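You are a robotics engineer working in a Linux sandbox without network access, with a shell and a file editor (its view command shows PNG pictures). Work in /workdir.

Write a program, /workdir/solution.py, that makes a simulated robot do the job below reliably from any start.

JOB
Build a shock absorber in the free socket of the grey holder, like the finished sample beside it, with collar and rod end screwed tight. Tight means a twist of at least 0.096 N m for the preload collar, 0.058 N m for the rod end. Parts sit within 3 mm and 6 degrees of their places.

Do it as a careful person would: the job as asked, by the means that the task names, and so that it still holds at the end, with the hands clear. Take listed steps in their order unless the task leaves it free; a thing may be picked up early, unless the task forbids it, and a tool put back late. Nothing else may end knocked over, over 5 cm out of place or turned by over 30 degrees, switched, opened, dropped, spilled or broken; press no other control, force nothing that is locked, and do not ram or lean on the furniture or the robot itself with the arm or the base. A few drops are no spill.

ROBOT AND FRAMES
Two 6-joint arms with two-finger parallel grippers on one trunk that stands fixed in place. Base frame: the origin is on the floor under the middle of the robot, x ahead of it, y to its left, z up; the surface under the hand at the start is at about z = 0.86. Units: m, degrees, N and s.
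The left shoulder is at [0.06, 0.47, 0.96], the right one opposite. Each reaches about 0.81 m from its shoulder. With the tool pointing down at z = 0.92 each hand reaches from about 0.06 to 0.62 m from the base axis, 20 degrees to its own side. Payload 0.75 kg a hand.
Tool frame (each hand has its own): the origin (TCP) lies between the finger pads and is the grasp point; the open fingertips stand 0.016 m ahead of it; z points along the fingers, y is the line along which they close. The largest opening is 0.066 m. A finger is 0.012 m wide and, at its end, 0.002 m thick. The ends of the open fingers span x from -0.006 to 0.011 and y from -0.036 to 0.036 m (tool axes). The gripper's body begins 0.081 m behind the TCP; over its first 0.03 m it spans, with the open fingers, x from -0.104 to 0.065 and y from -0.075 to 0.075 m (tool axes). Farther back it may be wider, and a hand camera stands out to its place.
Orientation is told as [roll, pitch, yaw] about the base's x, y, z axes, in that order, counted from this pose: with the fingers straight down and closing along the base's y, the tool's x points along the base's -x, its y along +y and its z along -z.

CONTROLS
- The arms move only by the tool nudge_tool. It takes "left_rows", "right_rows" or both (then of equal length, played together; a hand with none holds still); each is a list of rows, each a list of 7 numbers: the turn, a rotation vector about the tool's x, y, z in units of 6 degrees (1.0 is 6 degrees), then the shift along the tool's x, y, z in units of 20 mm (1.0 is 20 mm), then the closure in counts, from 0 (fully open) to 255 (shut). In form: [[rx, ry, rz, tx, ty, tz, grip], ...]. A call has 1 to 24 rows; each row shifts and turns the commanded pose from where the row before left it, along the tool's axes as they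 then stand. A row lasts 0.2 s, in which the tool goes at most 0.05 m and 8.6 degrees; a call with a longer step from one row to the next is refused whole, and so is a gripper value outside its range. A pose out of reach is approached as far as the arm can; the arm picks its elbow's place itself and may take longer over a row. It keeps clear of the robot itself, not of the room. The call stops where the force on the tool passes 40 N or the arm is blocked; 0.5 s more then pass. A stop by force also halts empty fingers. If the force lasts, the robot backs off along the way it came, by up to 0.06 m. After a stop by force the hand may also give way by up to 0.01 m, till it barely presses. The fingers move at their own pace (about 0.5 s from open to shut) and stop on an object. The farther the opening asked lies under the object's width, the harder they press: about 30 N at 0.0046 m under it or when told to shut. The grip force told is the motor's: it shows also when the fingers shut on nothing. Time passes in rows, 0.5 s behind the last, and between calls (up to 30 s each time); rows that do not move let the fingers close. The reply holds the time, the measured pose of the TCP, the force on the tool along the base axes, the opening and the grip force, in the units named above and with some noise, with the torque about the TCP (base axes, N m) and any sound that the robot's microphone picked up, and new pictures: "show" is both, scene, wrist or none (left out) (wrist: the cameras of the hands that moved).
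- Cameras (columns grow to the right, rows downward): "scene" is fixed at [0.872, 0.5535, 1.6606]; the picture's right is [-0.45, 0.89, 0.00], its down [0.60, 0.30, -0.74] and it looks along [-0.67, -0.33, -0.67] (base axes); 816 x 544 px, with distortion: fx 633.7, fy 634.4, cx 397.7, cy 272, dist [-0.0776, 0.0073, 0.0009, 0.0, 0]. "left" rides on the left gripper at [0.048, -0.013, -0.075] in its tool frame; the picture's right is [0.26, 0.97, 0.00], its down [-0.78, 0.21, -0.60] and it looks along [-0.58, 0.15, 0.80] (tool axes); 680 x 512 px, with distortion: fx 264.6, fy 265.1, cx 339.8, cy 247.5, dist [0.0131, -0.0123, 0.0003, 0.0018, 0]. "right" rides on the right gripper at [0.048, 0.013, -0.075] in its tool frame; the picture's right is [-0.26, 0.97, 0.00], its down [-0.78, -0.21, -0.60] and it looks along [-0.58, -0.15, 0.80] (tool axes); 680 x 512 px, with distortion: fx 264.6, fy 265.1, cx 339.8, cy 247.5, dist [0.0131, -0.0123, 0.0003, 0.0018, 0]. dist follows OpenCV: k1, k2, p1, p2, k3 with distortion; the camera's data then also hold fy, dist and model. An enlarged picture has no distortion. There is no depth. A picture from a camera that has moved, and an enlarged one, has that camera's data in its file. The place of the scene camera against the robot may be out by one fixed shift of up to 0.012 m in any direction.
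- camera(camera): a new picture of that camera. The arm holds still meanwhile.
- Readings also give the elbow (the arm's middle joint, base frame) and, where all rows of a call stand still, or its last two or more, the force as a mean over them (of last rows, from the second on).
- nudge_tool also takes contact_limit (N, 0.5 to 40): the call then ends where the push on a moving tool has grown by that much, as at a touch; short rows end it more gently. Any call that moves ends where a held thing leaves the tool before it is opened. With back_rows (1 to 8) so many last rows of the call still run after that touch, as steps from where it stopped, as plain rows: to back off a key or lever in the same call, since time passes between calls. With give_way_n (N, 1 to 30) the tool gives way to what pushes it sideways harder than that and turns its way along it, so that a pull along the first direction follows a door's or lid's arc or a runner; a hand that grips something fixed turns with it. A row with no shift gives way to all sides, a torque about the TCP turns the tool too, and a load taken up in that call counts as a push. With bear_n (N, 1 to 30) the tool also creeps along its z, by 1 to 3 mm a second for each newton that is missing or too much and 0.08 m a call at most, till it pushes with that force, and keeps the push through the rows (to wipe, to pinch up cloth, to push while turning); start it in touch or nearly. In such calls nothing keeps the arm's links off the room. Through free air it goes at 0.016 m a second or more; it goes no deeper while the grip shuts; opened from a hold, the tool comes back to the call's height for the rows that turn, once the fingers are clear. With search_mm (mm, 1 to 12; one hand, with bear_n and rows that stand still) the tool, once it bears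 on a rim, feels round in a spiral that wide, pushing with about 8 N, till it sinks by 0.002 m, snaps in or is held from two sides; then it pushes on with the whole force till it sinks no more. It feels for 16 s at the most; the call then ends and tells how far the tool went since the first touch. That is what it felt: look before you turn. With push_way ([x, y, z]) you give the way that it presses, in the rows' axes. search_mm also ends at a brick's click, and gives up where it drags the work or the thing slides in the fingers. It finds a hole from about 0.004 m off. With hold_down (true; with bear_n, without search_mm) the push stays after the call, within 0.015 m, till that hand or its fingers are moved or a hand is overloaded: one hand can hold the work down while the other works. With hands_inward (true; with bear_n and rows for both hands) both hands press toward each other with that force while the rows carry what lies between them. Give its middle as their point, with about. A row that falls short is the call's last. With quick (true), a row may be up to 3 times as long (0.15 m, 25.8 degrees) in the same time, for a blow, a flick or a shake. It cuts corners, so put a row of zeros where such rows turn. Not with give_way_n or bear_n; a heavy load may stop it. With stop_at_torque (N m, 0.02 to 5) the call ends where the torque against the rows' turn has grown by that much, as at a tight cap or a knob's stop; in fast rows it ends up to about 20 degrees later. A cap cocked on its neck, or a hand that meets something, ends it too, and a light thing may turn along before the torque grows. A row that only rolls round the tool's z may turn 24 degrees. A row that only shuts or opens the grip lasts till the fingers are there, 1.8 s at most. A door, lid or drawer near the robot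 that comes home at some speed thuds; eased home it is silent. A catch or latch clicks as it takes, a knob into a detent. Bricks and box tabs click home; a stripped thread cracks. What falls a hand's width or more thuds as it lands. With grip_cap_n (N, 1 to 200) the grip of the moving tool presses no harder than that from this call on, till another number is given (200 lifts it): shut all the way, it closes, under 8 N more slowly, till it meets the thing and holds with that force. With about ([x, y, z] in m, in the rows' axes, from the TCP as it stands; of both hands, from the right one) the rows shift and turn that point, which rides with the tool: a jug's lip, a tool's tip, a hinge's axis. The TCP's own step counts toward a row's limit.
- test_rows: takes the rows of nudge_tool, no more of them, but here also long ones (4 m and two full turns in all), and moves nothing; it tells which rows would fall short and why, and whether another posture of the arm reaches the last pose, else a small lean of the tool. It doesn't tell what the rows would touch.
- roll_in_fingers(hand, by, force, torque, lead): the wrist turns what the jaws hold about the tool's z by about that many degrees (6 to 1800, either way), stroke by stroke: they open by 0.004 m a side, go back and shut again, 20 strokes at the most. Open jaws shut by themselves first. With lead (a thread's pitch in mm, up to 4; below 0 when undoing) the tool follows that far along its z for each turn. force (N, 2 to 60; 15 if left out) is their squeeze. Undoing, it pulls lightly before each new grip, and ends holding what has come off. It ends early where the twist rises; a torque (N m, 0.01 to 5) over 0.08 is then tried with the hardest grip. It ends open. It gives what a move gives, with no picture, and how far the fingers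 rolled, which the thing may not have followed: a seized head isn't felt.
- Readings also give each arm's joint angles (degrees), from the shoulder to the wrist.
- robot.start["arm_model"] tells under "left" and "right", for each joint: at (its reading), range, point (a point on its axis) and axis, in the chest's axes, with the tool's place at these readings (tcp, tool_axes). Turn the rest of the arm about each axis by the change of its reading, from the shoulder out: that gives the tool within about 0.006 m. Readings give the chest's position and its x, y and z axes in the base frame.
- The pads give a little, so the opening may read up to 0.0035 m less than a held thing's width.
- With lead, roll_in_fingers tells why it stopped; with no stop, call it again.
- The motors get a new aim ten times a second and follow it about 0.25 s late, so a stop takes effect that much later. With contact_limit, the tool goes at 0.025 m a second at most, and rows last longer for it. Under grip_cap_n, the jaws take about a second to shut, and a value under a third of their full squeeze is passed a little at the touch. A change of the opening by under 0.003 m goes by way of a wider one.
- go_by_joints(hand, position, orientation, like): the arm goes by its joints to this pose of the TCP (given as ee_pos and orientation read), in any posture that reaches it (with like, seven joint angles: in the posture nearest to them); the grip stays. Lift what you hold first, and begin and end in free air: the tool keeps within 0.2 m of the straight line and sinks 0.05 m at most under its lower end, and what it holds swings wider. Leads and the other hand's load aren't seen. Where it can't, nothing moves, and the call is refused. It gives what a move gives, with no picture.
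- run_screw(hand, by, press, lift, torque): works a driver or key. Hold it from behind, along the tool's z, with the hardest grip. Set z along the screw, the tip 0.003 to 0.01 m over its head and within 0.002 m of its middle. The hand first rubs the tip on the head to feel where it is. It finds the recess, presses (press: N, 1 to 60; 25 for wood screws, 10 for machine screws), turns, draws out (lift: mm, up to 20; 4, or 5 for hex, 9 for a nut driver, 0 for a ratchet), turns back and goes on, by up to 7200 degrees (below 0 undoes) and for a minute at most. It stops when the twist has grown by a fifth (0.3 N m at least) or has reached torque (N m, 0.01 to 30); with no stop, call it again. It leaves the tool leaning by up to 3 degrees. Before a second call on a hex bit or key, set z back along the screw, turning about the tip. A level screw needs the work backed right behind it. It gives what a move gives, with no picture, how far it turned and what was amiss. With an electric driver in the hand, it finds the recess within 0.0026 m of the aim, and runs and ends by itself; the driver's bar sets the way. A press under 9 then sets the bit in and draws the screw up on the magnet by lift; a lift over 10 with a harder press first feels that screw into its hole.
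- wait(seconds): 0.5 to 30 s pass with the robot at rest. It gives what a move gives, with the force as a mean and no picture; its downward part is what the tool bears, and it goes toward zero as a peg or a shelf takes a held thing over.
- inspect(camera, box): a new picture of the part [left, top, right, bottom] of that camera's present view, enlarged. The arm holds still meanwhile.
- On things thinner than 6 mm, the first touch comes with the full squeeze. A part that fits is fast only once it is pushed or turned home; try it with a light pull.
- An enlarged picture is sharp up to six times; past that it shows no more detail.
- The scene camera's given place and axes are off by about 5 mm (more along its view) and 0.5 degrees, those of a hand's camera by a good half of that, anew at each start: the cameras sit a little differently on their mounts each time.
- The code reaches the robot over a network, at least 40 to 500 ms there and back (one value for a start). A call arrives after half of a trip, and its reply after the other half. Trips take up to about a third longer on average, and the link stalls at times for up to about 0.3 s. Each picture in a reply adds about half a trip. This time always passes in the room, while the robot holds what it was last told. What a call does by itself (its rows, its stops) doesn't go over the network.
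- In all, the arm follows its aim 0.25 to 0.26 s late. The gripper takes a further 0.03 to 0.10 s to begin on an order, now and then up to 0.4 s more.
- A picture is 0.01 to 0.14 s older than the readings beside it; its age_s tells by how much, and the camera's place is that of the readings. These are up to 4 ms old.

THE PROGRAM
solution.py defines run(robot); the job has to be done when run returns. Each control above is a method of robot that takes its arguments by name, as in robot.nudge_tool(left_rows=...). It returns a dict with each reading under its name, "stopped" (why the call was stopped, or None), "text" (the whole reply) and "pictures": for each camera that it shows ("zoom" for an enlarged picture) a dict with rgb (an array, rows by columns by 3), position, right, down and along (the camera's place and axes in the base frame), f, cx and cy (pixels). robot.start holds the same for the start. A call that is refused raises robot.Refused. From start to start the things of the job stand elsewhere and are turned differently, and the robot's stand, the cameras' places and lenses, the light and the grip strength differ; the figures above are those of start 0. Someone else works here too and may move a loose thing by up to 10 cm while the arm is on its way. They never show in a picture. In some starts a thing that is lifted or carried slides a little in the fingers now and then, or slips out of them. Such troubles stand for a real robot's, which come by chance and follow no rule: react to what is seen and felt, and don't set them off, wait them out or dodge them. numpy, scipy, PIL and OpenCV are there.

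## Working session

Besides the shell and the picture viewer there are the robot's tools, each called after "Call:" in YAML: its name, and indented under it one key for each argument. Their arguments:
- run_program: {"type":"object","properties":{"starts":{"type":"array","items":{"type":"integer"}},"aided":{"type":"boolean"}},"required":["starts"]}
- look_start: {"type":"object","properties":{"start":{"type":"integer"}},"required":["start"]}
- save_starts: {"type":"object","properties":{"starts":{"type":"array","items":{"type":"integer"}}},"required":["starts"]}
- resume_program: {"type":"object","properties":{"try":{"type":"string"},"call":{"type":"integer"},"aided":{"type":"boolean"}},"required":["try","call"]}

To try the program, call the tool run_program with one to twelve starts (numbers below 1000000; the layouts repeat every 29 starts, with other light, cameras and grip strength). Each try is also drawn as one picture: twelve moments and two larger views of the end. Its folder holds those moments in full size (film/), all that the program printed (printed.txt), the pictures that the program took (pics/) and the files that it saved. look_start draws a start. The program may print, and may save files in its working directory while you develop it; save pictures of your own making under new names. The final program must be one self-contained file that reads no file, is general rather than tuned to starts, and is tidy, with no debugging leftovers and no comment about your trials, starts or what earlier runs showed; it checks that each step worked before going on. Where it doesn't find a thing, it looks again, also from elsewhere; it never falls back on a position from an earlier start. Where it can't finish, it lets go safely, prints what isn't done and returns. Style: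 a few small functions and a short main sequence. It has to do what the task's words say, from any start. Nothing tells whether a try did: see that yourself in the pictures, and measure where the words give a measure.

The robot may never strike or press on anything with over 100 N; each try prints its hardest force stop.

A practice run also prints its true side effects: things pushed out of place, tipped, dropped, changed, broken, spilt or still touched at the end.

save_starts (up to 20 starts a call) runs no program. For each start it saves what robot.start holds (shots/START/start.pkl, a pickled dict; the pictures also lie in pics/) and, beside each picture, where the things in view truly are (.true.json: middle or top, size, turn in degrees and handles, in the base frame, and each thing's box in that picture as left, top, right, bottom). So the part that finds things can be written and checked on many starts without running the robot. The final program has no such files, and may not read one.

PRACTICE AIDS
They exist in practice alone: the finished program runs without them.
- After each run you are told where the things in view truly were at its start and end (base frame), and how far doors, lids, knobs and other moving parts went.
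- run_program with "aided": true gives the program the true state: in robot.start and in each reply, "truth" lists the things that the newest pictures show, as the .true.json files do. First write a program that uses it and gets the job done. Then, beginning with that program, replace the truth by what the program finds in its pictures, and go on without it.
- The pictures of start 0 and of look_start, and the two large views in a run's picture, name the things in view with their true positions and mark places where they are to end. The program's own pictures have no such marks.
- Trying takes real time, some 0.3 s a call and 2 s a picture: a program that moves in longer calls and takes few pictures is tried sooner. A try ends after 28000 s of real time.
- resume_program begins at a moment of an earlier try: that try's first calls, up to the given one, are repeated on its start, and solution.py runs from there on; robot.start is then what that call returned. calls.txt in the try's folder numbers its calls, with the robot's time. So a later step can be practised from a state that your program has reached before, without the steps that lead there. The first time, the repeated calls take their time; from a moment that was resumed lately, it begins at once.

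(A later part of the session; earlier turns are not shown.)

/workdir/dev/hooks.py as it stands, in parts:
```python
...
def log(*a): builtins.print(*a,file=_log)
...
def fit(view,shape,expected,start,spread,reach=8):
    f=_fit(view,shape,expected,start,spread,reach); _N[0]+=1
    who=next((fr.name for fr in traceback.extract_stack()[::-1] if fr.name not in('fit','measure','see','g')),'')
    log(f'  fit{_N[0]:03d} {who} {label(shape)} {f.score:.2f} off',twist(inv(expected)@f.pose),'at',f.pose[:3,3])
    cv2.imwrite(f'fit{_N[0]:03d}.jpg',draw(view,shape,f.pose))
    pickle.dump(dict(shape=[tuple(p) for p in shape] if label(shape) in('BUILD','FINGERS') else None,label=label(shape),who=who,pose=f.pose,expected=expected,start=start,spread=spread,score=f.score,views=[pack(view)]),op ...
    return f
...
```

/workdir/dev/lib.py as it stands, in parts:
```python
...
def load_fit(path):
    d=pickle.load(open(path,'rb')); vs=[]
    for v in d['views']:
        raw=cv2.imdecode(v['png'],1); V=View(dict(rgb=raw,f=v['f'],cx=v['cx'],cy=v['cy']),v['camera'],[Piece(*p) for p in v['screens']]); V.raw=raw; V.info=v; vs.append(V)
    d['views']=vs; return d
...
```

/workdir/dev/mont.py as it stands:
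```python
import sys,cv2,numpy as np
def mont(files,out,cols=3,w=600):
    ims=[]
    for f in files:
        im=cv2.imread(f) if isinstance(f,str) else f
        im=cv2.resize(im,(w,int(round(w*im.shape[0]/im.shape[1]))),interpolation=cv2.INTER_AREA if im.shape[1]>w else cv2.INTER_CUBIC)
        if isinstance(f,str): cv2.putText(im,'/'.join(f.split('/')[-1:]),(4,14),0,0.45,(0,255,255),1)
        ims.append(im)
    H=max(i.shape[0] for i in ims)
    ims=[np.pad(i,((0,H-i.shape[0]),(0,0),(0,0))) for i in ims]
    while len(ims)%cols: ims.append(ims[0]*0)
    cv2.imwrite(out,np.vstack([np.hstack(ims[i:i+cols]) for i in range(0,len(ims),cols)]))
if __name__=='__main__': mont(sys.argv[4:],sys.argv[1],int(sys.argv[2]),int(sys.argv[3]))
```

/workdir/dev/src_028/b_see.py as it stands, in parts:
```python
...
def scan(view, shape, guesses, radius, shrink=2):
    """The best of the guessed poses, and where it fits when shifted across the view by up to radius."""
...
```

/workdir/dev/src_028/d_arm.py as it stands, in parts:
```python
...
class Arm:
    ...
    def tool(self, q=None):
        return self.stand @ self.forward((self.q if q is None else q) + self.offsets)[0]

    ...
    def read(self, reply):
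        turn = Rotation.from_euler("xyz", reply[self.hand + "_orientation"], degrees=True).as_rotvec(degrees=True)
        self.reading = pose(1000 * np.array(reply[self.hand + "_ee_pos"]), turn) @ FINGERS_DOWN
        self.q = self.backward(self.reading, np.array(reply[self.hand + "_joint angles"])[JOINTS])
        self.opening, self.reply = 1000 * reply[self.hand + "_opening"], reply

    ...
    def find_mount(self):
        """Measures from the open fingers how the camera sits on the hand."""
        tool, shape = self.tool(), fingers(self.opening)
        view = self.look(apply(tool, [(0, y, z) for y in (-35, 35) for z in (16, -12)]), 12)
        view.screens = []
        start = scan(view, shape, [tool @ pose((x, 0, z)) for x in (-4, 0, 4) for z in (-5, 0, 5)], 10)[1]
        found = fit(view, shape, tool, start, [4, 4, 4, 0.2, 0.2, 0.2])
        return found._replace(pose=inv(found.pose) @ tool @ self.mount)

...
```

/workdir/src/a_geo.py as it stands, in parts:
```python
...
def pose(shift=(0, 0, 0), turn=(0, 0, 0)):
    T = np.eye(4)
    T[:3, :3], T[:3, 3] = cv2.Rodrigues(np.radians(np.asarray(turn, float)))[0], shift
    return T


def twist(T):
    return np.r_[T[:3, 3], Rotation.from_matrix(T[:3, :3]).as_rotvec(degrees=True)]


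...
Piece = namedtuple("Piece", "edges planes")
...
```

View /workdir/view/a.png

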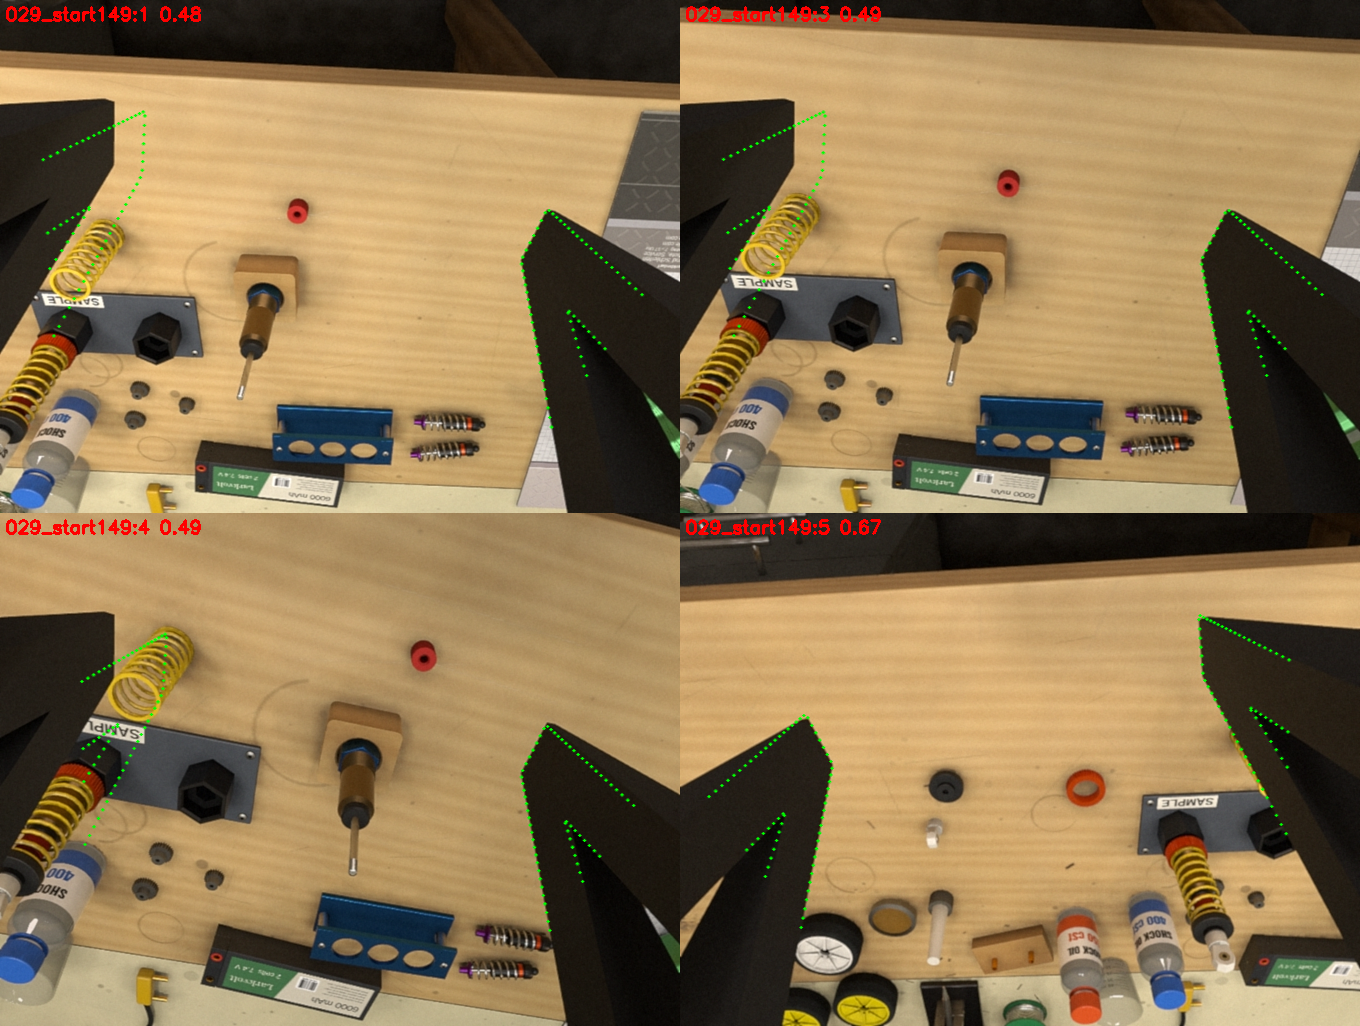

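```bash
cd /workdir/dev; cat > mt2.py <<'E'
from lib import *
import re
rows=[]
for lg in sorted(glob.glob('/workdir/runs/02[5-9]_*/log.txt')):
    for l in open(lg):
        m=re.match(r'\s+fit(\d+) \w+ FINGERS (\S+)',l)
        if m: rows.append((lg[:-7]+f'fit{m[1]}.pkl',float(m[2])))
seen=set()
for p,s in rows:
    if not (s<0.63): continue
    d=load_fit(p); v=d['views'][0]; sh=[Piece(*x) for x in d['shape']]; tool=d['expected']
    t=time.time()
    fs=[]
    for z in range(-12,13,3):
        st=scan(v,sh,[tool@pose((x,0,z)) for x in (-6,-3,0,3,6)],12)[1]
        fs.append(fit(v,sh,tool,st,[6,6,6,.2,.2,.2]))
    b=max(fs,key=lambda f:f.score)
    print(p[14:],v.info['hand'],s,'->',round(b.score,2),twist(inv(tool)@b.pose),[round(f.score,2) for f in fs],round(time.time()-t,1))
E
python3 mt2.py
```

```text
028_start142/fit002.pkl right 0.59 -> 0.59 [-1.12  3.32 -1.15  0.12  0.02 -0.03] [np.float32(0.46), np.float32(0.59), np.float32(0.58), np.float32(0.59), np.float32(0.58), np.float32(0.59), np.float32(0.59), np.float32(0.59), np.float32(0.28)] 0.6
028_start149/fit001.pkl left 0.48 -> 0.69 [ 2.61 -6.4  -8.91 -0.13 -0.    0.12] [np.float32(0.69), np.float32(0.69), np.float32(0.69), np.float32(0.44), np.float32(0.43), np.float32(0.35), np.float32(0.28), np.float32(0.27), np.float32(0.28)] 0.5
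028_start149/fit002.pkl left 0.46 -> 0.7 [ 2.19 -6.28 -8.68 -0.08  0.01  0.11] [np.float32(0.7), np.float32(0.69), np.float32(0.7), np.float32(0.44), np.float32(0.39), np.float32(0.28), np.float32(0.32), np.float32(0.31), np.float32(0.35)] 0.5
028_start149/fit003.pkl left 0.47 -> 0.64 [ 2.7  -6.44 -8.67 -0.12 -0.01  0.09] [np.float32(0.64), np.float32(0.64), np.float32(0.64), np.float32(0.46), np.float32(0.44), np.float32(0.44), np.float32(0.38), np.float32(0.35), np.float32(0.26)] 0.5
028_start149/fit004.pkl left 0.44 -> 0.61 [ 2.56 -6.04 -8.93 -0.14  0.01  0.13] [np.float32(0.61), np.float32(0.61), np.float32(0.61), np.float32(0.47), np.float32(0.46), np.float32(0.46), np.float32(0.45), np.float32(0.4), np.float32(0.37)] 0.6
028_start162/fit001.pkl left 0.62 -> 0.63 [ 0.75 -2.19 -1.72 -0.19 -0.03  0.17] [np.float32(0.48), np.float32(0.62), np.float32(0.63), np.float32(0.62), np.float32(0.63), np.float32(0.63), np.float32(0.44), np.float32(0.33), np.float32(0.34)] 0.6
028_start169/fit001.pkl left 0.48 -> 0.72 [  2.12  -0.44 -12.05  -0.18  -0.02   0.07] [np.float32(0.72), np.float32(0.72), np.float32(0.43), np.float32(0.48), np.float32(0.3), np.float32(0.31), np.float32(0.25), np.float32(0.23), np.float32(0.2)] 0.5
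028_start169/fit002.pkl left 0.49 -> 0.7 [  2.66  -0.33 -11.73  -0.14  -0.03   0.08] [np.float32(0.7), np.float32(0.7), np.float32(0.48), np.float32(0.47), np.float32(0.41), np.float32(0.38), np.float32(0.39), np.float32(0.38), np.float32(0.28)] 0.6
028_start169/fit003.pkl left 0.44 -> 0.72 [  2.48  -0.43 -11.94  -0.17  -0.01   0.06] [np.float32(0.72), np.float32(0.72), np.float32(0.39), np.float32(0.45), np.float32(0.31), np.float32(0.29), np.float32(0.23), np.float32(0.33), np.float32(0.21)] 0.6
028_start169/fit004.pkl left 0.41 -> 0.71 [  2.06  -0.17 -12.02  -0.13   0.02   0.04] [np.float32(0.71), np.float32(0.71), np.float32(0.71), np.float32(0.35), np.float32(0.29), np.float32(0.29), np.float32(0.23), np.float32(0.2), np.float32(0.2)] 0.6
029_start149/fit001.pkl left 0.48 -> 0.69 [ 2.61 -6.41 -8.95 -0.14 -0.    0.13] [np.float32(0.69), np.float32(0.69), np.float32(0.69), np.float32(0.41), np.float32(0.41), np.float32(0.33), np.float32(0.31), np.float32(0.28), np.float32(0.24)] 0.6
029_start149/fit002.pkl left 0.45 -> 0.68 [ 2.16 -6.57 -8.71 -0.1  -0.01  0.11] [np.float32(0.68), np.float32(0.68), np.float32(0.68), np.float32(0.46), np.float32(0.4), np.float32(0.3), np.float32(0.3), np.float32(0.35), np.float32(0.36)] 0.5
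029_start149/fit003.pkl left 0.49 -> 0.64 [ 2.77 -6.47 -9.   -0.12  0.01  0.11] [np.float32(0.64), np.float32(0.64), np.float32(0.64), np.float32(0.5), np.float32(0.47), np.float32(0.35), np.float32(0.34), np.float32(0.34), np.float32(0.3)] 0.5
029_start149/fit004.pkl left 0.49 -> 0.63 [ 2.57 -6.1  -9.1  -0.15 -0.    0.13] [np.float32(0.63), np.float32(0.63), np.float32(0.49), np.float32(0.49), np.float32(0.48), np.float32(0.5), np.float32(0.45), np.float32(0.41), np.float32(0.36)] 0.6
029_start153/fit002.pkl right 0.61 -> 0.61 [ 2.73  2.44  1.33  0.13  0.02 -0.07] [np.float32(0.38), np.float32(0.61), np.float32(0.61), np.float32(0.61), np.float32(0.61), np.float32(0.61), np.float32(0.61), np.float32(0.48), np.float32(0.47)] 0.5
029_start162/fit001.pkl left 0.62 -> 0.64 [ 0.66 -2.56 -1.73 -0.13 -0.02  0.1 ] [np.float32(0.38), np.float32(0.62), np.float32(0.63), np.float32(0.63), np.float32(0.64), np.float32(0.62), np.float32(0.45), np.float32(0.33), np.float32(0.32)] 0.5
029_start169/fit001.pkl left 0.48 -> 0.73 [  2.36  -0.35 -11.99  -0.16  -0.01   0.05] [np.float32(0.73), np.float32(0.73), np.float32(0.42), np.float32(0.48), np.float32(0.34), np.float32(0.3), np.float32(0.25), np.float32(0.36), np.float32(0.18)] 0.5
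029_start169/fit002.pkl left 0.49 -> 0.7 [  2.84  -0.69 -11.95  -0.15  -0.04   0.06] [np.float32(0.7), np.float32(0.7), np.float32(0.48), np.float32(0.48), np.float32(0.45), np.float32(0.41), np.float32(0.42), np.float32(0.29), np.float32(0.36)] 0.6
029_start169/fit003.pkl left 0.44 -> 0.72 [  2.09  -0.6  -12.21  -0.15  -0.01   0.05] [np.float32(0.72), np.float32(0.72), np.float32(0.41), np.float32(0.43), np.float32(0.32), np.float32(0.3), np.float32(0.31), np.float32(0.22), np.float32(0.2)] 0.6
029_start169/fit004.pkl left 0.43 -> 0.72 [  2.27  -0.45 -12.21  -0.19  -0.03   0.06] [np.float32(0.72), np.float32(0.72), np.float32(0.72), np.float32(0.43), np.float32(0.31), np.float32(0.3), np.float32(0.23), np.float32(0.22), np.float32(0.21)] 0.6
```

```bash
cd /workdir; python3 - <<'E'
import re
p='src/d_arm.py'; s=open(p).read()
old=s[s.index("        start = scan(view, shape, [tool @ pose((x, 0, z))"):s.index("        return found._replace(pose=inv(found.pose)")]
new='''        starts = [scan(view, shape, [tool @ pose((x, 0, z)) for x in range(-8, 9, 4)], 14)[1] for z in range(-21, 22, 3)]
        found = max((fit(view, shape, tool, T, [6, 6, 8, 0.2, 0.2, 0.2]) for T in starts), key=lambda f: f.score)
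'''
s=s.replace(old,new); open(p,'w').write(s)
E
cat dev/tq.py; for s in 169 155 143; do echo == $s; grep -E "^(stroke|torque|look|plan_strokes|!!|== saved)" runs/029_start$s/log.txt | cut -c1-150 | awk '/saved before_(collar|end)/{print} /STUCK|torque|plan_strokes|!!/{print}' ; done
```

```text
import sys,re,glob
for pat in sys.argv[1:]:
  for f in sorted(glob.glob(f'/workdir/runs/{pat}/log.txt')):
    part=None; out={}; grips=[]
    for l in open(f):
        if l.startswith('== saved'): part=l.split()[2][7:]
        m=re.match(r'torque mean (\S+) open (\S+) grip (\S+)',l)
        if m: out.setdefault(part,[]).append(f"{float(m[1])*100:.0f}"+(f"/{float(m[2]):.0f}" if part=='end' else '')); grips.append(float(m[3]))
        m=re.match(r'(?:turn|stroke) (\S+)>(\S+) (STUCK)?.*idle (\S+)',l)
        if m and out.get(part) and out[part][-1][-1] not in '|S': out[part].append('S' if m[3] else '|'); idle=m[4]
    if grips: print(f.split('/')[-2][-3:],'F%.0f'%sorted(grips)[len(grips)//2],' '.join(f"{k[0].upper()}: "+' '.join(v[-16:]) for k,v in out.items()))
== 169
== saved before_collar at call 79 real 225 cpu 13
plan_strokes left (40, np.int64(0), np.int64(-100))
!! TROUBLE in send : stopped in row 1 (left hand): the force on the tool passed its limit at 40 N (the readings are from after the stop); the commande
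plan_strokes left (40, np.int64(0), np.int64(-100))
torque mean 0.16 open 28.4 grip 32.6
stroke 0>-33 STUCK 0.20 tq [-0.05, -0.14, 0.11] idle -0.03 off [4.1 0.2 0.6]
torque mean 0.18 open 28.3 grip 32.3
stroke 0>-33 STUCK 0.21 tq [-0.14, 0.11, 0.19] idle -0.03 off [ 1.9 -1.6  0.9]
== saved before_end at call 392 real 1055 cpu 35
plan_strokes left (50, np.int64(5), np.int64(-95))
torque mean 0.00 open 12.0 grip 33.2
stroke -4>-35 STUCK 0.12 tq [-0.13, -0.3, -0.04] idle -0.10 off [ 1.8 -1.   0.6]
torque mean -0.03 open 12.1 grip 33.1
torque mean -0.02 open 12.0 grip 33.1
torque mean -0.00 open 12.0 grip 32.7
torque mean -0.04 open 12.1 grip 33.3
torque mean 0.02 open 11.9 grip 33.3
stroke -3>-33 STUCK 0.12 tq [-0.14, -0.26, -0.0] idle -0.10 off [ 2.1 -0.3 -0.4]
torque mean 0.12 open 12.0 grip 33.2
stroke -2>-35 STUCK 0.22 tq [-0.21, -0.26, 0.01] idle -0.10 off [ 2.1 -0.5  0.8]
torque mean -0.01 open 12.0 grip 32.8
torque mean 0.01 open 6.0 grip 32.5
torque mean 0.04 open 6.0 grip 32.8
stroke -57>-90 STUCK 0.13 tq [-0.12, 0.02, 0.01] idle -0.10 off [ 0.9 -0.6  3.6]
== 155
== saved before_collar at call 76 real 210 cpu 12
!! TROUBLE in find : the preload collar is not where it was seen
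plan_strokes left (50, np.int64(-10), np.int64(-95))
torque mean 0.05 open 28.8 grip 23.9
torque mean 0.05 open 28.5 grip 23.7
torque mean 0.09 open 28.5 grip 23.7
stroke -10>-38 STUCK 0.17 tq [-0.08, 0.05, 0.09] idle -0.08 off [ 5.  -0.6  1. ]
torque mean 0.09 open 28.8 grip 24.1
stroke -10>-67 STUCK 0.17 tq [0.09, -0.01, 0.06] idle -0.08 off [ 1.5 -1.   0.1]
== saved before_end at call 407 real 1099 cpu 33
plan_strokes right (35, np.int64(95), np.int64(-10))
torque mean 0.08 open 12.2 grip 24.6
torque mean 0.08 open 12.2 grip 24.3
torque mean -0.00 open 6.2 grip 24.3
torque mean 0.11 open 6.2 grip 24.1
stroke 32>-1 STUCK 0.13 tq [0.05, -0.03, 0.08] idle -0.02 off [0.8 2.1 2.6]
torque mean -0.01 open 6.2 grip 23.9
torque mean 0.13 open 6.2 grip 23.9
stroke 35>2 STUCK 0.15 tq [0.01, 0.05, 0.09] idle -0.02 off [0.2 1.1 1.8]
torque mean 0.04 open 12.4 grip 23.1
torque mean 0.06 open 12.4 grip 24.2
torque mean 0.10 open 13.3 grip 23.5
stroke 41>8 STUCK 0.12 tq [0.16, 0.13, 0.15] idle -0.02 off [-3.   0.6 -0.7]
== 143
== saved before_collar at call 76 real 187 cpu 12
!! TROUBLE in find : the preload collar is not where it was seen
plan_strokes left (35, np.int64(-5), np.int64(-110))
torque mean 0.20 open 29.0 grip 21.2
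stroke -5>-110 STUCK 0.22 tq [-0.08, 0.03, 0.18] idle -0.01 off [-0.4  0.1 -1.4]
torque mean 0.06 open 28.8 grip 21.5
torque mean 0.18 open 29.0 grip 21.4
stroke -5>-75 STUCK 0.19 tq [0.18, 0.09, 0.19] idle -0.01 off [-0.   0.  -0.9]
== saved before_end at call 385 real 909 cpu 33
plan_strokes left (35, np.int64(5), np.int64(-95))
torque mean 0.04 open 6.3 grip 21.2
torque mean 0.03 open 6.3 grip 21.0
torque mean 0.03 open 12.4 grip 21.7
torque mean 0.06 open 6.3 grip 20.9
torque mean 0.10 open 12.8 grip 20.6
stroke -2>-35 STUCK 0.13 tq [0.0, 0.13, 0.18] idle -0.03 off [ 2.2 -1.2  0.6]
```

```bash
cd /workdir; s=169; awk '/saved before_end/{f=1} f' runs/029_start$s/log.txt | grep -E "^(stroke|torque|look|plan_strokes|!!|== saved)" | cut -c1-130; echo; s=155; awk '/saved before_collar/{f=1} /saved before_stop/{f=0} f' runs/029_start$s/log.txt | grep -E "^(stroke|torque|look|plan_strokes|!!|== saved)" | cut -c1-130;  ls runs/029_start169/; cat runs/029_start169/printed.txt | tail -30
```

```text
== saved before_end at call 392 real 1055 cpu 35
plan_strokes left (50, np.int64(5), np.int64(-95))
look h -45 z 122.9 lag -4 axis [-0.9  0.9 -0.1] tilt 0.7
look h -95 z 122.8 lag 40 axis [0.1 5.5 0.7] tilt 1.2
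look h -45 z 122.9 lag -3 axis [-1.   1.3  0.1] tilt 1.1
look h 5 z 122.6 lag 37 axis [-0.9 -1.2  0.1] tilt 0.8
stroke -48>-95  0.00 tq [0.02, -0.15, -0.26] idle 0.02 off [ 0.6 -1.4  3.9]
stroke -5>-95  0.00 tq [-0.03, -0.08, -0.15] idle -0.05 off [1.7 0.4 0.8]
stroke -5>-95  0.00 tq [-0.12, -0.13, -0.3] idle -0.12 off [0.3 0.  1.2]
look h -95 z 122.5 lag 1 axis [0.2 5.6 0.6] tilt 1.2
torque mean 0.00 open 12.0 grip 33.2
stroke -4>-35 STUCK 0.12 tq [-0.13, -0.3, -0.04] idle -0.10 off [ 1.8 -1.   0.6]
look h -35 z 122.2 lag 1 axis [-0.5  0.8  0.3] tilt 0.9
torque mean -0.03 open 12.1 grip 33.1
stroke -33>-64  0.07 tq [-0.3, -0.04, 0.01] idle -0.08 off [-0.7 -1.1 -0.6]
look h -64 z 122.3 lag -0 axis [-0.6  1.9  0.7] tilt 0.9
stroke -64>-95  0.00 tq [-0.04, 0.01, -0.08] idle -0.08 off [-0.2 -0.8  0.5]
look h -95 z 122.2 lag -0 axis [0.9 5.  0.6] tilt 0.7
stroke -5>-95  0.00 tq [-0.08, -0.16, -0.23] idle -0.08 off [ 0.4  1.3 -3. ]
stroke -5>-95  0.00 tq [-0.03, -0.12, -0.26] idle -0.10 off [-1.   0.3  0.4]
stroke -5>-95  0.00 tq [-0.1, -0.08, -0.1] idle -0.10 off [2.  0.3 0.1]
look h -95 z 121.8 lag 1 axis [0.4 5.4 0.6] tilt 0.8
stroke -4>-95  0.00 tq [-0.05, -0.03, -0.12] idle -0.09 off [-0.4  0.1  0.8]
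stroke -5>-95  0.00 tq [-0.1, -0.15, -0.28] idle -0.10 off [ 0.2 -0.2  1. ]
stroke -5>-95  0.00 tq [-0.04, -0.1, -0.25] idle -0.10 off [-1.1 -0.5  1.3]
look h -95 z 121.1 lag -0 axis [0.5 5.4 0.6] tilt 1.0
stroke -5>-95  0.00 tq [-0.08, -0.11, -0.24] idle -0.10 off [ 0.5 -0.1  0.5]
torque mean -0.02 open 12.0 grip 33.1
stroke -5>-35  0.08 tq [-0.11, -0.24, 0.01] idle -0.10 off [ 4.4 -2.7  2. ]
look h -35 z 120.7 lag 0 axis [-0.4  1.1  0.3] tilt 0.9
stroke -35>-95  0.00 tq [0.01, -0.06, -0.18] idle -0.10 off [-0.1  0.9 -0. ]
look h -95 z 120.9 lag -0 axis [0.8 5.4 0.6] tilt 1.0
stroke -5>-95  0.00 tq [-0.08, -0.19, -0.2] idle -0.10 off [0.4 0.1 1.6]
torque mean -0.00 open 12.0 grip 32.7
stroke -5>-35  0.10 tq [-0.19, -0.2, -0.03] idle -0.10 off [ 2.  -1.8  0.3]
look h -35 z 120.5 lag 2 axis [-0.2  1.   0.3] tilt 1.0
torque mean -0.04 open 12.1 grip 33.3
stroke -33>-95  0.00 tq [-0.03, -0.02, -0.13] idle -0.10 off [-0.1  0.3  1.2]
look h -95 z 120.4 lag -1 axis [0.7 5.3 0.8] tilt 0.8
stroke -6>-95  0.00 tq [-0.08, -0.13, -0.22] idle -0.10 off [ 0.2 -1.   0.4]
stroke -5>-95  0.00 tq [-0.09, -0.04, -0.13] idle -0.10 off [-0.1 -0.6  0.4]
stroke -5>-95  0.00 tq [-0.09, -0.14, -0.26] idle -0.10 off [-0.   1.5 -3.5]
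look h -95 z 119.9 lag 2 axis [0.8 5.4 0.7] tilt 0.9
torque mean 0.02 open 11.9 grip 33.3
stroke -3>-33 STUCK 0.12 tq [-0.14, -0.26, -0.0] idle -0.10 off [ 2.1 -0.3 -0.4]
look h -33 z 119.8 lag 1 axis [-0.2  0.8  0.3] tilt 1.0
stroke -32>-65  0.00 tq [-0.26, -0.0, -0.05] idle -0.10 off [-0.1 -1.5  0.5]
look h -65 z 119.7 lag -0 axis [-0.7  2.3  0.7] tilt 1.0
stroke 5>-28  0.00 tq [-0.0, -0.05, -0.1] idle -0.10 off [ 1.9 -1.5  0.3]
look h -28 z 119.7 lag 1 axis [0.2 0.7 0.3] tilt 1.1
stroke -27>-60  0.00 tq [-0.05, -0.1, -0.21] idle -0.10 off [ 0.3  0.2 -0.2]
look h -60 z 119.6 lag 0 axis [-0.7  2.3  0.5] tilt 1.0
stroke -60>-93  0.00 tq [-0.1, -0.21, -0.26] idle -0.10 off [ 0.4  1.4 -0.3]
look h -93 z 119.6 lag 1 axis [0.6 5.2 0.7] tilt 1.0
torque mean 0.12 open 12.0 grip 33.2
stroke -2>-35 STUCK 0.22 tq [-0.21, -0.26, 0.01] idle -0.10 off [ 2.1 -0.5  0.8]
look h -35 z 119.5 lag 2 axis [-0.1  1.1  0.1] tilt 1.0
stroke -33>-66  0.00 tq [-0.26, 0.01, -0.06] idle -0.10 off [-0.5 -0.9 -1.4]
look h -66 z 119.4 lag 0 axis [-0.7  2.4  0.8] tilt 1.3
stroke 5>-28  0.00 tq [0.01, -0.06, -0.04] idle -0.10 off [ 3.6 -1.2  1.9]
look h -28 z 119.5 lag 0 axis [-0.3  0.7  0.2] tilt 1.2
stroke -28>-61  0.00 tq [-0.06, -0.04, -0.16] idle -0.10 off [-1.2  0.1  0.7]
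look h -61 z 119.3 lag 0 axis [-0.9  2.   0.9] tilt 1.1
stroke -60>-93  0.00 tq [-0.04, -0.16, -0.17] idle -0.10 off [-0.9 -0.7  0.4]
look h -93 z 119.2 lag 1 axis [0.5 5.2 0.8] tilt 1.0
stroke -2>-35  0.00 tq [-0.16, -0.17, -0.1] idle -0.10 off [1.4 1.  0.4]
look h -35 z 119.0 lag 1 axis [-0.   0.8  0.2] tilt 1.0
stroke -34>-67  0.00 tq [-0.17, -0.1, -0.09] idle -0.10 off [ 0.1 -0.2 -1.2]
look h -67 z 119.1 lag 1 axis [-0.6  2.4  0.8] tilt 1.0
stroke 5>-28  0.00 tq [-0.1, -0.09, -0.1] idle -0.10 off [ 2.  -2.4  1.4]
look h -28 z 119.1 lag 1 axis [0.3 1.1 0.3] tilt 1.0
stroke -27>-60  0.00 tq [-0.09, -0.1, -0.07] idle -0.10 off [-1.  -1.2 -0.2]
look h -60 z 118.8 lag -0 axis [-0.9  1.6  0.5] tilt 0.9
stroke -60>-93  0.00 tq [-0.1, -0.07, -0.24] idle -0.10 off [-1.1  0.   1.3]
look h -93 z 118.9 lag 1 axis [0.7 5.3 0.9] tilt 1.0
torque mean -0.01 open 12.0 grip 32.8
stroke -3>-36  0.09 tq [-0.07, -0.24, 0.0] idle -0.10 off [ 2.7 -2.2  1.4]
look h -36 z 118.6 lag 1 axis [-0.2  0.9  0.1] tilt 0.9
stroke -35>-68  0.00 tq [-0.24, 0.0, -0.06] idle -0.10 off [-0.7  0.4 -1.5]
look h -68 z 118.8 lag 0 axis [-0.3  2.1  0.6] tilt 0.9
stroke 5>-28  0.00 tq [0.0, -0.06, -0.12] idle -0.10 off [ 2.6 -2.   0.7]
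look h -28 z 118.6 lag 2 axis [0.2 0.7 0.3] tilt 0.9
torque mean 0.01 open 6.0 grip 32.5
stroke -26>-59  0.10 tq [-0.06, -0.12, 0.02] idle -0.10 off [ 0.7 -0.4  0.2]
look h -59 z 118.8 lag 2 axis [-0.5  1.5  0.4] tilt 0.9
torque mean 0.04 open 6.0 grip 32.8
stroke -57>-90 STUCK 0.13 tq [-0.12, 0.02, 0.01] idle -0.10 off [ 0.9 -0.6  3.6]
look h -90 z 118.6 lag 3 axis [0.6 4.8 0.8] tilt 1.1

== saved before_collar at call 76 real 210 cpu 12
!! TROUBLE in find : the preload collar is not where it was seen
plan_strokes left (50, np.int64(-10), np.int64(-95))
look h -52 z 38.4 lag 52 axis [-0.4  0.7  0.8] tilt 0.8
look h -95 z 38.3 lag 7 axis [-0.7  0.3  1.3] tilt 0.8
look h -52 z 38.3 lag 52 axis [-0.6  1.2  0.8] tilt 1.0
look h -10 z 38.5 lag 12 axis [-0.8  0.7  0.7] tilt 1.0
stroke -10>-95  0.00 tq [-0.09, -0.05, -0.01] idle 0.01 off [ 0.1 -0.3  1.3]
stroke -10>-95  0.00 tq [-0.09, -0.08, -0.05] idle -0.05 off [-0.   0.3 -0.5]
stroke -10>-95  0.00 tq [-0.09, -0.02, -0.07] idle -0.05 off [ 0.9 -0.5  1.7]
look h -95 z 37.7 lag 4 axis [-0.9 -0.1  1.3] tilt 1.0
torque mean 0.05 open 28.8 grip 23.9
stroke -10>-95  0.10 tq [-0.08, -0.03, 0.08] idle -0.05 off [-0.3 -0.7  1.6]
look h -95 z 37.4 lag 5 axis [-0.7 -0.   1.1] tilt 0.9
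stroke -10>-95  0.00 tq [-0.1, -0.04, -0.09] idle -0.05 off [ 1.3 -0.2  1.7]
stroke -10>-95  0.00 tq [-0.15, -0.04, -0.02] idle -0.05 off [ 0.2  0.9 -2.8]
look h -95 z 37.0 lag 5 axis [-0.9  0.6  1.1] tilt 0.9
stroke -10>-95  0.00 tq [-0.09, -0.04, 0.01] idle -0.04 off [1.6 0.3 1.9]
stroke -10>-95  0.00 tq [-0.07, -0.09, -0.16] idle -0.05 off [-1.3  0.8 -2.7]
stroke -10>-95  0.00 tq [-0.14, -0.07, -0.09] idle -0.07 off [ 0.1 -1.3  3.6]
look h -95 z 36.2 lag 7 axis [-0.7  0.   1.3] tilt 0.9
stroke -10>-95  0.00 tq [-0.05, 0.01, -0.02] idle -0.05 off [2.2 0.5 2.7]
stroke -10>-95  0.00 tq [-0.04, -0.11, -0.09] idle -0.06 off [ 0.7 -1.1  2.5]
stroke -10>-95  0.00 tq [-0.09, -0.05, -0.08] idle -0.07 off [-0.2 -0.4 -2.7]
look h -95 z 35.6 lag 4 axis [-0.6  0.3  1.1] tilt 0.9
stroke -10>-95  0.00 tq [-0.08, -0.12, -0.09] idle -0.07 off [1.5 0.2 1.3]
stroke -10>-95  0.00 tq [-0.13, -0.08, -0.09] idle -0.08 off [ 1.2 -1.5  8.7]
stroke -10>-95  0.00 tq [-0.1, -0.06, -0.09] idle -0.08 off [-0.4 -1.5  2.5]
look h -95 z 34.9 lag 4 axis [-0.8  0.9  1.1] tilt 0.9
stroke -10>-95  0.00 tq [-0.11, -0.11, -0.13] idle -0.08 off [-1.2 -1.   3.7]
torque mean 0.05 open 28.5 grip 23.7
stroke -10>-95  0.13 tq [-0.1, -0.08, 0.05] idle -0.08 off [ 1.3 -0.1  1.9]
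look h -95 z 34.5 lag 3 axis [-0.7  0.6  1.1] tilt 1.1
torque mean 0.09 open 28.5 grip 23.7
stroke -10>-38 STUCK 0.17 tq [-0.08, 0.05, 0.09] idle -0.08 off [ 5.  -0.6  1. ]
look h -38 z 34.4 lag 40 axis [-1.3  1.1  0.7] tilt 1.0
torque mean 0.09 open 28.8 grip 24.1
stroke -10>-67 STUCK 0.17 tq [0.09, -0.01, 0.06] idle -0.08 off [ 1.5 -1.   0.1]
look h -67 z 34.4 lag -19 axis [-1.   1.1  0.7] tilt 1.0
before_body.pkl
before_collar.pkl
before_cup.pkl
before_end.pkl
before_spring.pkl
before_stop.pkl
calls.txt
film
film.png
fit001.jpg
fit001.pkl
fit002.jpg
fit002.pkl
fit003.jpg
fit003.pkl
fit004.jpg
fit004.pkl
fit005.jpg
fit005.pkl
fit006.jpg
fit006.pkl
fit007.jpg
fit007.pkl
fit008.jpg
fit008.pkl
fit009.jpg
fit009.pkl
fit010.jpg
fit010.pkl
fit011.jpg
fit011.pkl
fit012.jpg
fit012.pkl
fit013.jpg
fit013.pkl
fit014.jpg
fit014.pkl
fit015.jpg
fit015.pkl
fit016.jpg
fit016.pkl
fit017.jpg
fit017.pkl
fit018.jpg
fit018.pkl
fit019.jpg
fit019.pkl
fit020.jpg
fit020.pkl
fit021.jpg
fit021.pkl
fit022.jpg
fit022.pkl
fit023.jpg
fit023.pkl
fit024.jpg
fit024.pkl
fit025.jpg
fit025.pkl
fit026.jpg
fit026.pkl
fit027.jpg
fit027.pkl
fit028.jpg
fit028.pkl
fit029.jpg
fit029.pkl
fit030.jpg
fit030.pkl
fit031.jpg
fit031.pkl
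fit032.jpg
fit032.pkl
fit033.jpg
fit033.pkl
fit034.jpg
fit034.pkl
fit035.jpg
fit035.pkl
fit036.jpg
fit036.pkl
fit037.jpg
fit037.pkl
fit038.jpg
fit038.pkl
fit039.jpg
fit039.pkl
fit040.jpg
fit040.pkl
fit041.jpg
fit041.pkl
fit042.jpg
fit042.pkl
fit043.jpg
fit043.pkl
fit044.jpg
fit044.pkl
fit045.jpg
fit045.pkl
fit046.jpg
fit046.pkl
fit047.jpg
fit047.pkl
fit048.jpg
fit048.pkl
fit049.jpg
fit049.pkl
fit050.jpg
fit050.pkl
fit051.jpg
fit051.pkl
fit052.jpg
fit052.pkl
fit053.jpg
fit053.pkl
fit054.jpg
fit054.pkl
fit055.jpg
fit055.pkl
fit056.jpg
fit056.pkl
fit057.jpg
fit057.pkl
fit058.jpg
fit058.pkl
fit059.jpg
fit059.pkl
fit060.jpg
fit060.pkl
fit061.jpg
fit061.pkl
fit062.jpg
fit062.pkl
fit063.jpg
fit063.pkl
fit064.jpg
fit064.pkl
fit065.jpg
fit065.pkl
fit066.jpg
fit066.pkl
fit067.jpg
fit067.pkl
fit068.jpg
fit068.pkl
fit069.jpg
fit069.pkl
fit070.jpg
fit070.pkl
fit071.jpg
fit071.pkl
fit072.jpg
fit072.pkl
fit073.jpg
fit073.pkl
fit074.jpg
fit074.pkl
fit075.jpg
fit075.pkl
fit076.jpg
fit076.pkl
fit077.jpg
fit077.pkl
fit078.jpg
fit078.pkl
fit079.jpg
fit079.pkl
fit080.jpg
fit080.pkl
fit081.jpg
fit081.pkl
fit082.jpg
fit082.pkl
fit083.jpg
fit083.pkl
fit084.jpg
fit084.pkl
fit085.jpg
fit085.pkl
fit086.jpg
fit086.pkl
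fit087.jpg
fit087.pkl
fit088.jpg
fit088.pkl
fit089.jpg
fit089.pkl
fit090.jpg
fit090.pkl
fit091.jpg
fit091.pkl
fit092.jpg
fit092.pkl
fit093.jpg
fit093.pkl
fit094.jpg
fit094.pkl
fit095.jpg
fit095.pkl
fit096.jpg
fit096.pkl
fit097.jpg
fit097.pkl
fit098.jpg
fit098.pkl
fit099.jpg
fit099.pkl
fit100.jpg
fit100.pkl
fit101.jpg
fit101.pkl
fit102.jpg
fit102.pkl
fit103.jpg
fit103.pkl
fit104.jpg
fit104.pkl
fit105.jpg
fit105.pkl
fit106.jpg
fit106.pkl
fit107.jpg
fit107.pkl
fit108.jpg
fit108.pkl
fit109.jpg
fit109.pkl
fit110.jpg
fit110.pkl
fit111.jpg
fit111.pkl
fit112.jpg
fit112.pkl
fit113.jpg
fit113.pkl
fit114.jpg
fit114.pkl
fit115.jpg
fit115.pkl
fit116.jpg
fit116.pkl
fit117.jpg
fit117.pkl
fit118.jpg
fit118.pkl
fit119.jpg
fit119.pkl
fit120.jpg
fit120.pkl
fit121.jpg
fit121.pkl
fit122.jpg
fit122.pkl
fit123.jpg
fit123.pkl
fit124.jpg
fit124.pkl
fit125.jpg
fit125.pkl
fit126.jpg
fit126.pkl
fit127.jpg
fit127.pkl
fit128.jpg
fit128.pkl
fit129.jpg
fit129.pkl
fit130.jpg
fit130.pkl
fit131.jpg
fit131.pkl
fit132.jpg
fit132.pkl
fit133.jpg
fit133.pkl
fit134.jpg
fit134.pkl
fit135.jpg
fit135.pkl
fit136.jpg
fit136.pkl
fit137.jpg
fit137.pkl
fit138.jpg
fit138.pkl
fit139.jpg
fit139.pkl
fit140.jpg
fit140.pkl
fit141.jpg
fit141.pkl
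fit142.jpg
fit142.pkl
fit143.jpg
fit143.pkl
fit144.jpg
fit144.pkl
fit145.jpg
fit145.pkl
fit146.jpg
fit146.pkl
fit147.jpg
fit147.pkl
fit148.jpg
fit148.pkl
fit149.jpg
fit149.pkl
fit150.jpg
fit150.pkl
fit151.jpg
fit151.pkl
fit152.jpg
fit152.pkl
fit153.jpg
fit153.pkl
fit154.jpg
fit154.pkl
fit155.jpg
fit155.pkl
fit156.jpg
fit156.pkl
fit157.jpg
fit157.pkl
fit158.jpg
fit158.pkl
fit159.jpg
fit159.pkl
fit160.jpg
fit160.pkl
fit161.jpg
fit161.pkl
fit162.jpg
fit162.pkl
fit163.jpg
fit163.pkl
fit164.jpg
fit164.pkl
fit165.jpg
fit165.pkl
fit166.jpg
fit166.pkl
fit167.jpg
fit167.pkl
fit168.jpg
fit168.pkl
fit169.jpg
fit169.pkl
fit170.jpg
fit170.pkl
fit171.jpg
fit171.pkl
fit172.jpg
fit172.pkl
fit173.jpg
fit173.pkl
fit174.jpg
fit174.pkl
fit175.jpg
fit175.pkl
fit176.jpg
fit176.pkl
fit177.jpg
fit177.pkl
fit178.jpg
fit178.pkl
fit179.jpg
fit179.pkl
fit180.jpg
fit180.pkl
fit181.jpg
fit181.pkl
fit182.jpg
fit182.pkl
fit183.jpg
fit183.pkl
fit184.jpg
fit184.pkl
fit185.jpg
fit185.pkl
fit186.jpg
fit186.pkl
fit187.jpg
fit187.pkl
fit188.jpg
fit188.pkl
log.txt
pics
printed.txt
solution.py
wide005.pkl
wide017.pkl
trouble: stopped in row 1 (left hand): the force on the tool passed its limit at 40 N (the readings
The shock absorber is built, with collar and rod end tight.
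```

```bash
cd /workdir; cat > dev/en.py <<'E'
import sys,re,glob
part=sys.argv[1]; n=int(sys.argv[2])
for pat in sys.argv[3:]:
  for f in sorted(glob.glob(f'/workdir/runs/{pat}/log.txt')):
    cur=None; out=[]; plan=''; mean=''; F=''
    for l in open(f):
        if l.startswith('== saved'): cur=l.split()[2][7:]
        if cur!=part: continue
        if l.startswith('plan_strokes'): plan=l.split()[1][0]+l.split()[2][1:-1]
        m=re.match(r'torque mean (\S+) open (\S+) grip (\S+)',l)
        if m: mean+=f"{float(m[1])*100:.0f}/{float(m[2]):.0f} "; F=m[3]
        m=re.match(r'stroke (\S+)>(\S+) (STUCK)? +(\S+) tq \[.*, (\S+)\] idle (\S+)',l)
        if m: out.append(f"[{float(m[1])-float(m[2]):.0f}° {mean or '(%.0f) '%(100*float(m[5]))}{'S' if m[3] else ''}"); idle=m[6]; mean=''
        m=re.match(r'look h \S+ z (\S+) lag (\S+)',l)
        if m and out: out[-1]+=f" z{float(m[1])%10:.1f}"+(f" L{m[2]}" if part=='end' else '')
        if l.startswith('!!'): out.append('!!'+l[14:44].strip())
    if out: print(f.split('/')[-2][-3:],plan,'F',F,'idle',idle,len(out),' '.join(out[-n:]))
E
python3 dev/en.py end 7 '029_*'; echo; python3 dev/en.py collar 5 '029_*' '028_*'
```

```text
143 l35 F 20.6 idle -0.03 28 [91° (2)  [90° (-5)  [90° (-8)  z9.1 L1 [91° 3/12  [90° 6/6  z9.0 L3 [33° 10/13 S z8.6 L8 [33° (3)  z8.6 L32
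153 r35 F 30.8 idle -0.01 31 [33° (2)  z9.1 L1 [33° (-2)  z9.0 L4 [33° (4)  z8.5 L13 [33° 4/12  z8.6 L2 [33° 9/12  z8.4 L7 [33° 15/6 S z9.0 L5 [33° 16/6 S z9.4 L5
154 r35 F 32.7 idle -0.04 30 [90° (1)  z9.0 L-1 [89° (-7)  [60° 2/6 5/6  z8.4 L2 [32° 5/6  z9.0 L1 [33° 6/12  z8.4 L4 [33° 9/12 S z8.3 L4 [33° 17/12 S z8.5 L8
155 r35 F 23.5 idle -0.02 38 [33° (-2)  z8.6 L0 [33° (1)  z9.3 L1 [33° -1/6  z8.8 L5 [33° 13/6 S z9.1 L4 [33° 4/12  z8.4 L5 [33° 6/12  z8.5 L7 [33° 10/13 S z8.7 L19
156 r35 F 33.1 idle -0.04 28 [90° (-9)  [90° (-7)  [90° (-4)  z9.0 L1 [91° 2/12  [30° 4/6  z8.9 L3 [33° 11/6 S z8.9 L4 [33° 15/6 S z8.9 L4
158 r35 F 30.6 idle -0.03 29 [90° (-4)  [90° (-4)  z8.7 L1 [91° 1/6 1/6  [30° 13/12 S z8.5 L4 [33° 6/12  z8.6 L3 [33° 10/12 S z8.6 L6 [33° 16/6 S z8.9 L5
159 r35 F 25.8 idle -0.04 32 [30° 4/6  z9.1 L0 [33° (1)  z8.9 L2 [33° 2/13  z8.6 L15 [33° 2/12  z8.5 L3 [33° 5/12  z8.5 L3 [33° 13/7 S z9.0 L6 [33° 13/7 S z9.4 L5
160 r35 F 23.9 idle -0.02 28 [90° (-1)  [90° (-9)  [90° (0)  z8.9 L2 [92° 9/12 S z8.4 L4 [33° 7/6  z9.0 L3 [33° 16/6 S z8.6 L4 [33° 19/7 S z8.9 L8
161 r35 F 32.6 idle -0.03 28 [90° (-3)  [90° (-11)  [90° (-2)  z8.9 L-1 [89° 1/12 -0/12  [30° 7/6  z8.8 L2 [33° 10/6 S z8.1 L4 [33° 11/6 S z8.7 L4
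162 r35 F 33.1 idle -0.03 28 [89° (-7)  [90° (-7)  [90° (-3)  z9.1 L-0 [30° 8/12 S z8.4 L3 [33° -4/12  z8.5 L1 [31° 13/12 S z8.5 L2 [33° 9/6 S z9.0 L3
169 l50 F 32.8 idle -0.10 41 [33° (-7)  z8.8 L-0 [33° (-24)  z8.9 L1 [33° -1/12  z8.6 L1 [33° (-6)  z8.8 L0 [33° (-12)  z8.6 L2 [33° 1/6  z8.8 L2 [33° 4/6 S z8.6 L3

143 l35 F 21.4 idle -0.01 16 [105° (4)  [105° (-1)  z5.1 [105° (-4)  [105° 20/29 S z4.5 [70° 6/29 18/29 S z4.4
149  F  idle -0.01 11 !!check : the preload collar is !!check : the preload collar is !!send : stopped in row 3 (left !!send : stopped in row 4 (left !!check : the preload collar is
153 l35 F 30.5 idle -0.02 15 [105° (-2)  [105° (-1)  z5.0 [105° (0)  [70° 13/29 S z4.3 [35° 16/28 S z4.3
154 l30 F 33.4 idle -0.03 17 [95° (-8)  [95° (-15)  [95° (-4)  z4.3 [32° 23/29 S z4.4 [32° 26/29 S z4.2
155 l50 F 24.1 idle -0.08 20 [85° (-9)  z4.9 [85° (-13)  [85° 5/28  z4.5 [28° 9/28 S z4.4 [57° 9/29 S z4.4
156 l35 F 31.2 idle -0.02 24 [65° (3)  [65° (-8)  z4.6 [65° (-3)  [65° 8/28 20/28 S z4.4 [33° 19/28 S z4.4
158 l50 F 31.3 idle -0.06 18 [85° (-11)  [85° (-3)  z5.0 [85° (-13)  [85° 14/28 S z4.5 [28° 21/28 S z4.4
159 l35 F 25.6 idle -0.04 15 [105° (-8)  [105° 6/28  z4.9 [105° (-6)  [70° 12/28 S z4.5 [35° 28/28 S z4.2
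160 l40 F 24.1 idle -0.03 19 [95° (-1)  z4.5 [63° 22/28 S z4.5 [95° 8/29  [63° 10/29 22/28 S z4.4 [32° 13/29 S z4.3
161 r30 F 32.9 idle -0.00 20 [80° (-5)  [80° (0)  [80° (4)  z4.5 [27° 18/29 S z4.4 [27° 21/29 S z4.6
162 l50 F 32.8 idle -0.08 44 [35° (-7)  [35° (-14)  [35° (-11)  z4.6 [35° 15/29 S z4.5 [35° 17/29 S z4.4
169 l40 F 32.3 idle -0.03 17 [100° (-9)  [100° (-8)  [100° (-14)  z4.3 [33° 16/28 S z4.4 [33° 18/28 S z4.4
145 l40 F 25.8 idle -0.03 1 !!find : the preload collar is n
149 l30 F 33.5 idle -0.03 6 !!find : the preload collar is n !!seated : the build leans in it !!seated : the build leans in it !!seated : the build leans in it !!seated : the build leans in it
162  F  idle -0.03 10 !!seated : the preload collar is !!seated : the preload collar is !!find : the preload collar is n !!seated : the preload collar is !!seated : the preload collar is
169 l40 F 32.9 idle -0.03 3 !!send : stopped in row 6 (left !!seated : the build leans in it !!send : stopped in row 5 (left
```

```bash
cd /workdir; grep -il "crack" runs/*/log.txt runs/*/printed.txt | head; echo ---; for f in runs/*/log.txt; do awk -v f=$f '/^== saved/{p=$3} /left the tool|not in the hand|has left|thud/{n++; if(n<=1) print substr(f,6,12), p, substr($0,1,210)}' $f; done; ls runs | sed 's/.*start//' | sort -u | wc -l; ls runs | wc -l
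```

```text
---
021_start53/ trouble63 !! TROUBLE the preload collar is not in the hand
025_start128 before_end    >> 604 nudge_tool stopped in row 4 (left hand): the held thing left the tool; the commanded pose is now the measured one []
028_start143 before_end    >> 652 nudge_tool stopped in row 6 (left hand): the held thing left the tool; the commanded pose is now the measured one []
028_start149 before_collar !! TROUBLE in check : the preload collar is not in the hand
028_start152 before_body    >> 53 nudge_tool stopped in row 5 (left hand): the held thing left the tool; the commanded pose is now the measured one []
028_start162 before_collar    >> 112 nudge_tool stopped in row 2 (right hand): the held thing left the tool; the commanded pose is now the measured one []
028_start169 before_collar    >> 534 nudge_tool stopped in row 6 (left hand): the held thing left the tool; the commanded pose is now the measured one []
029_start149 before_collar !! TROUBLE in check : the preload collar is not in the hand
63
96
```

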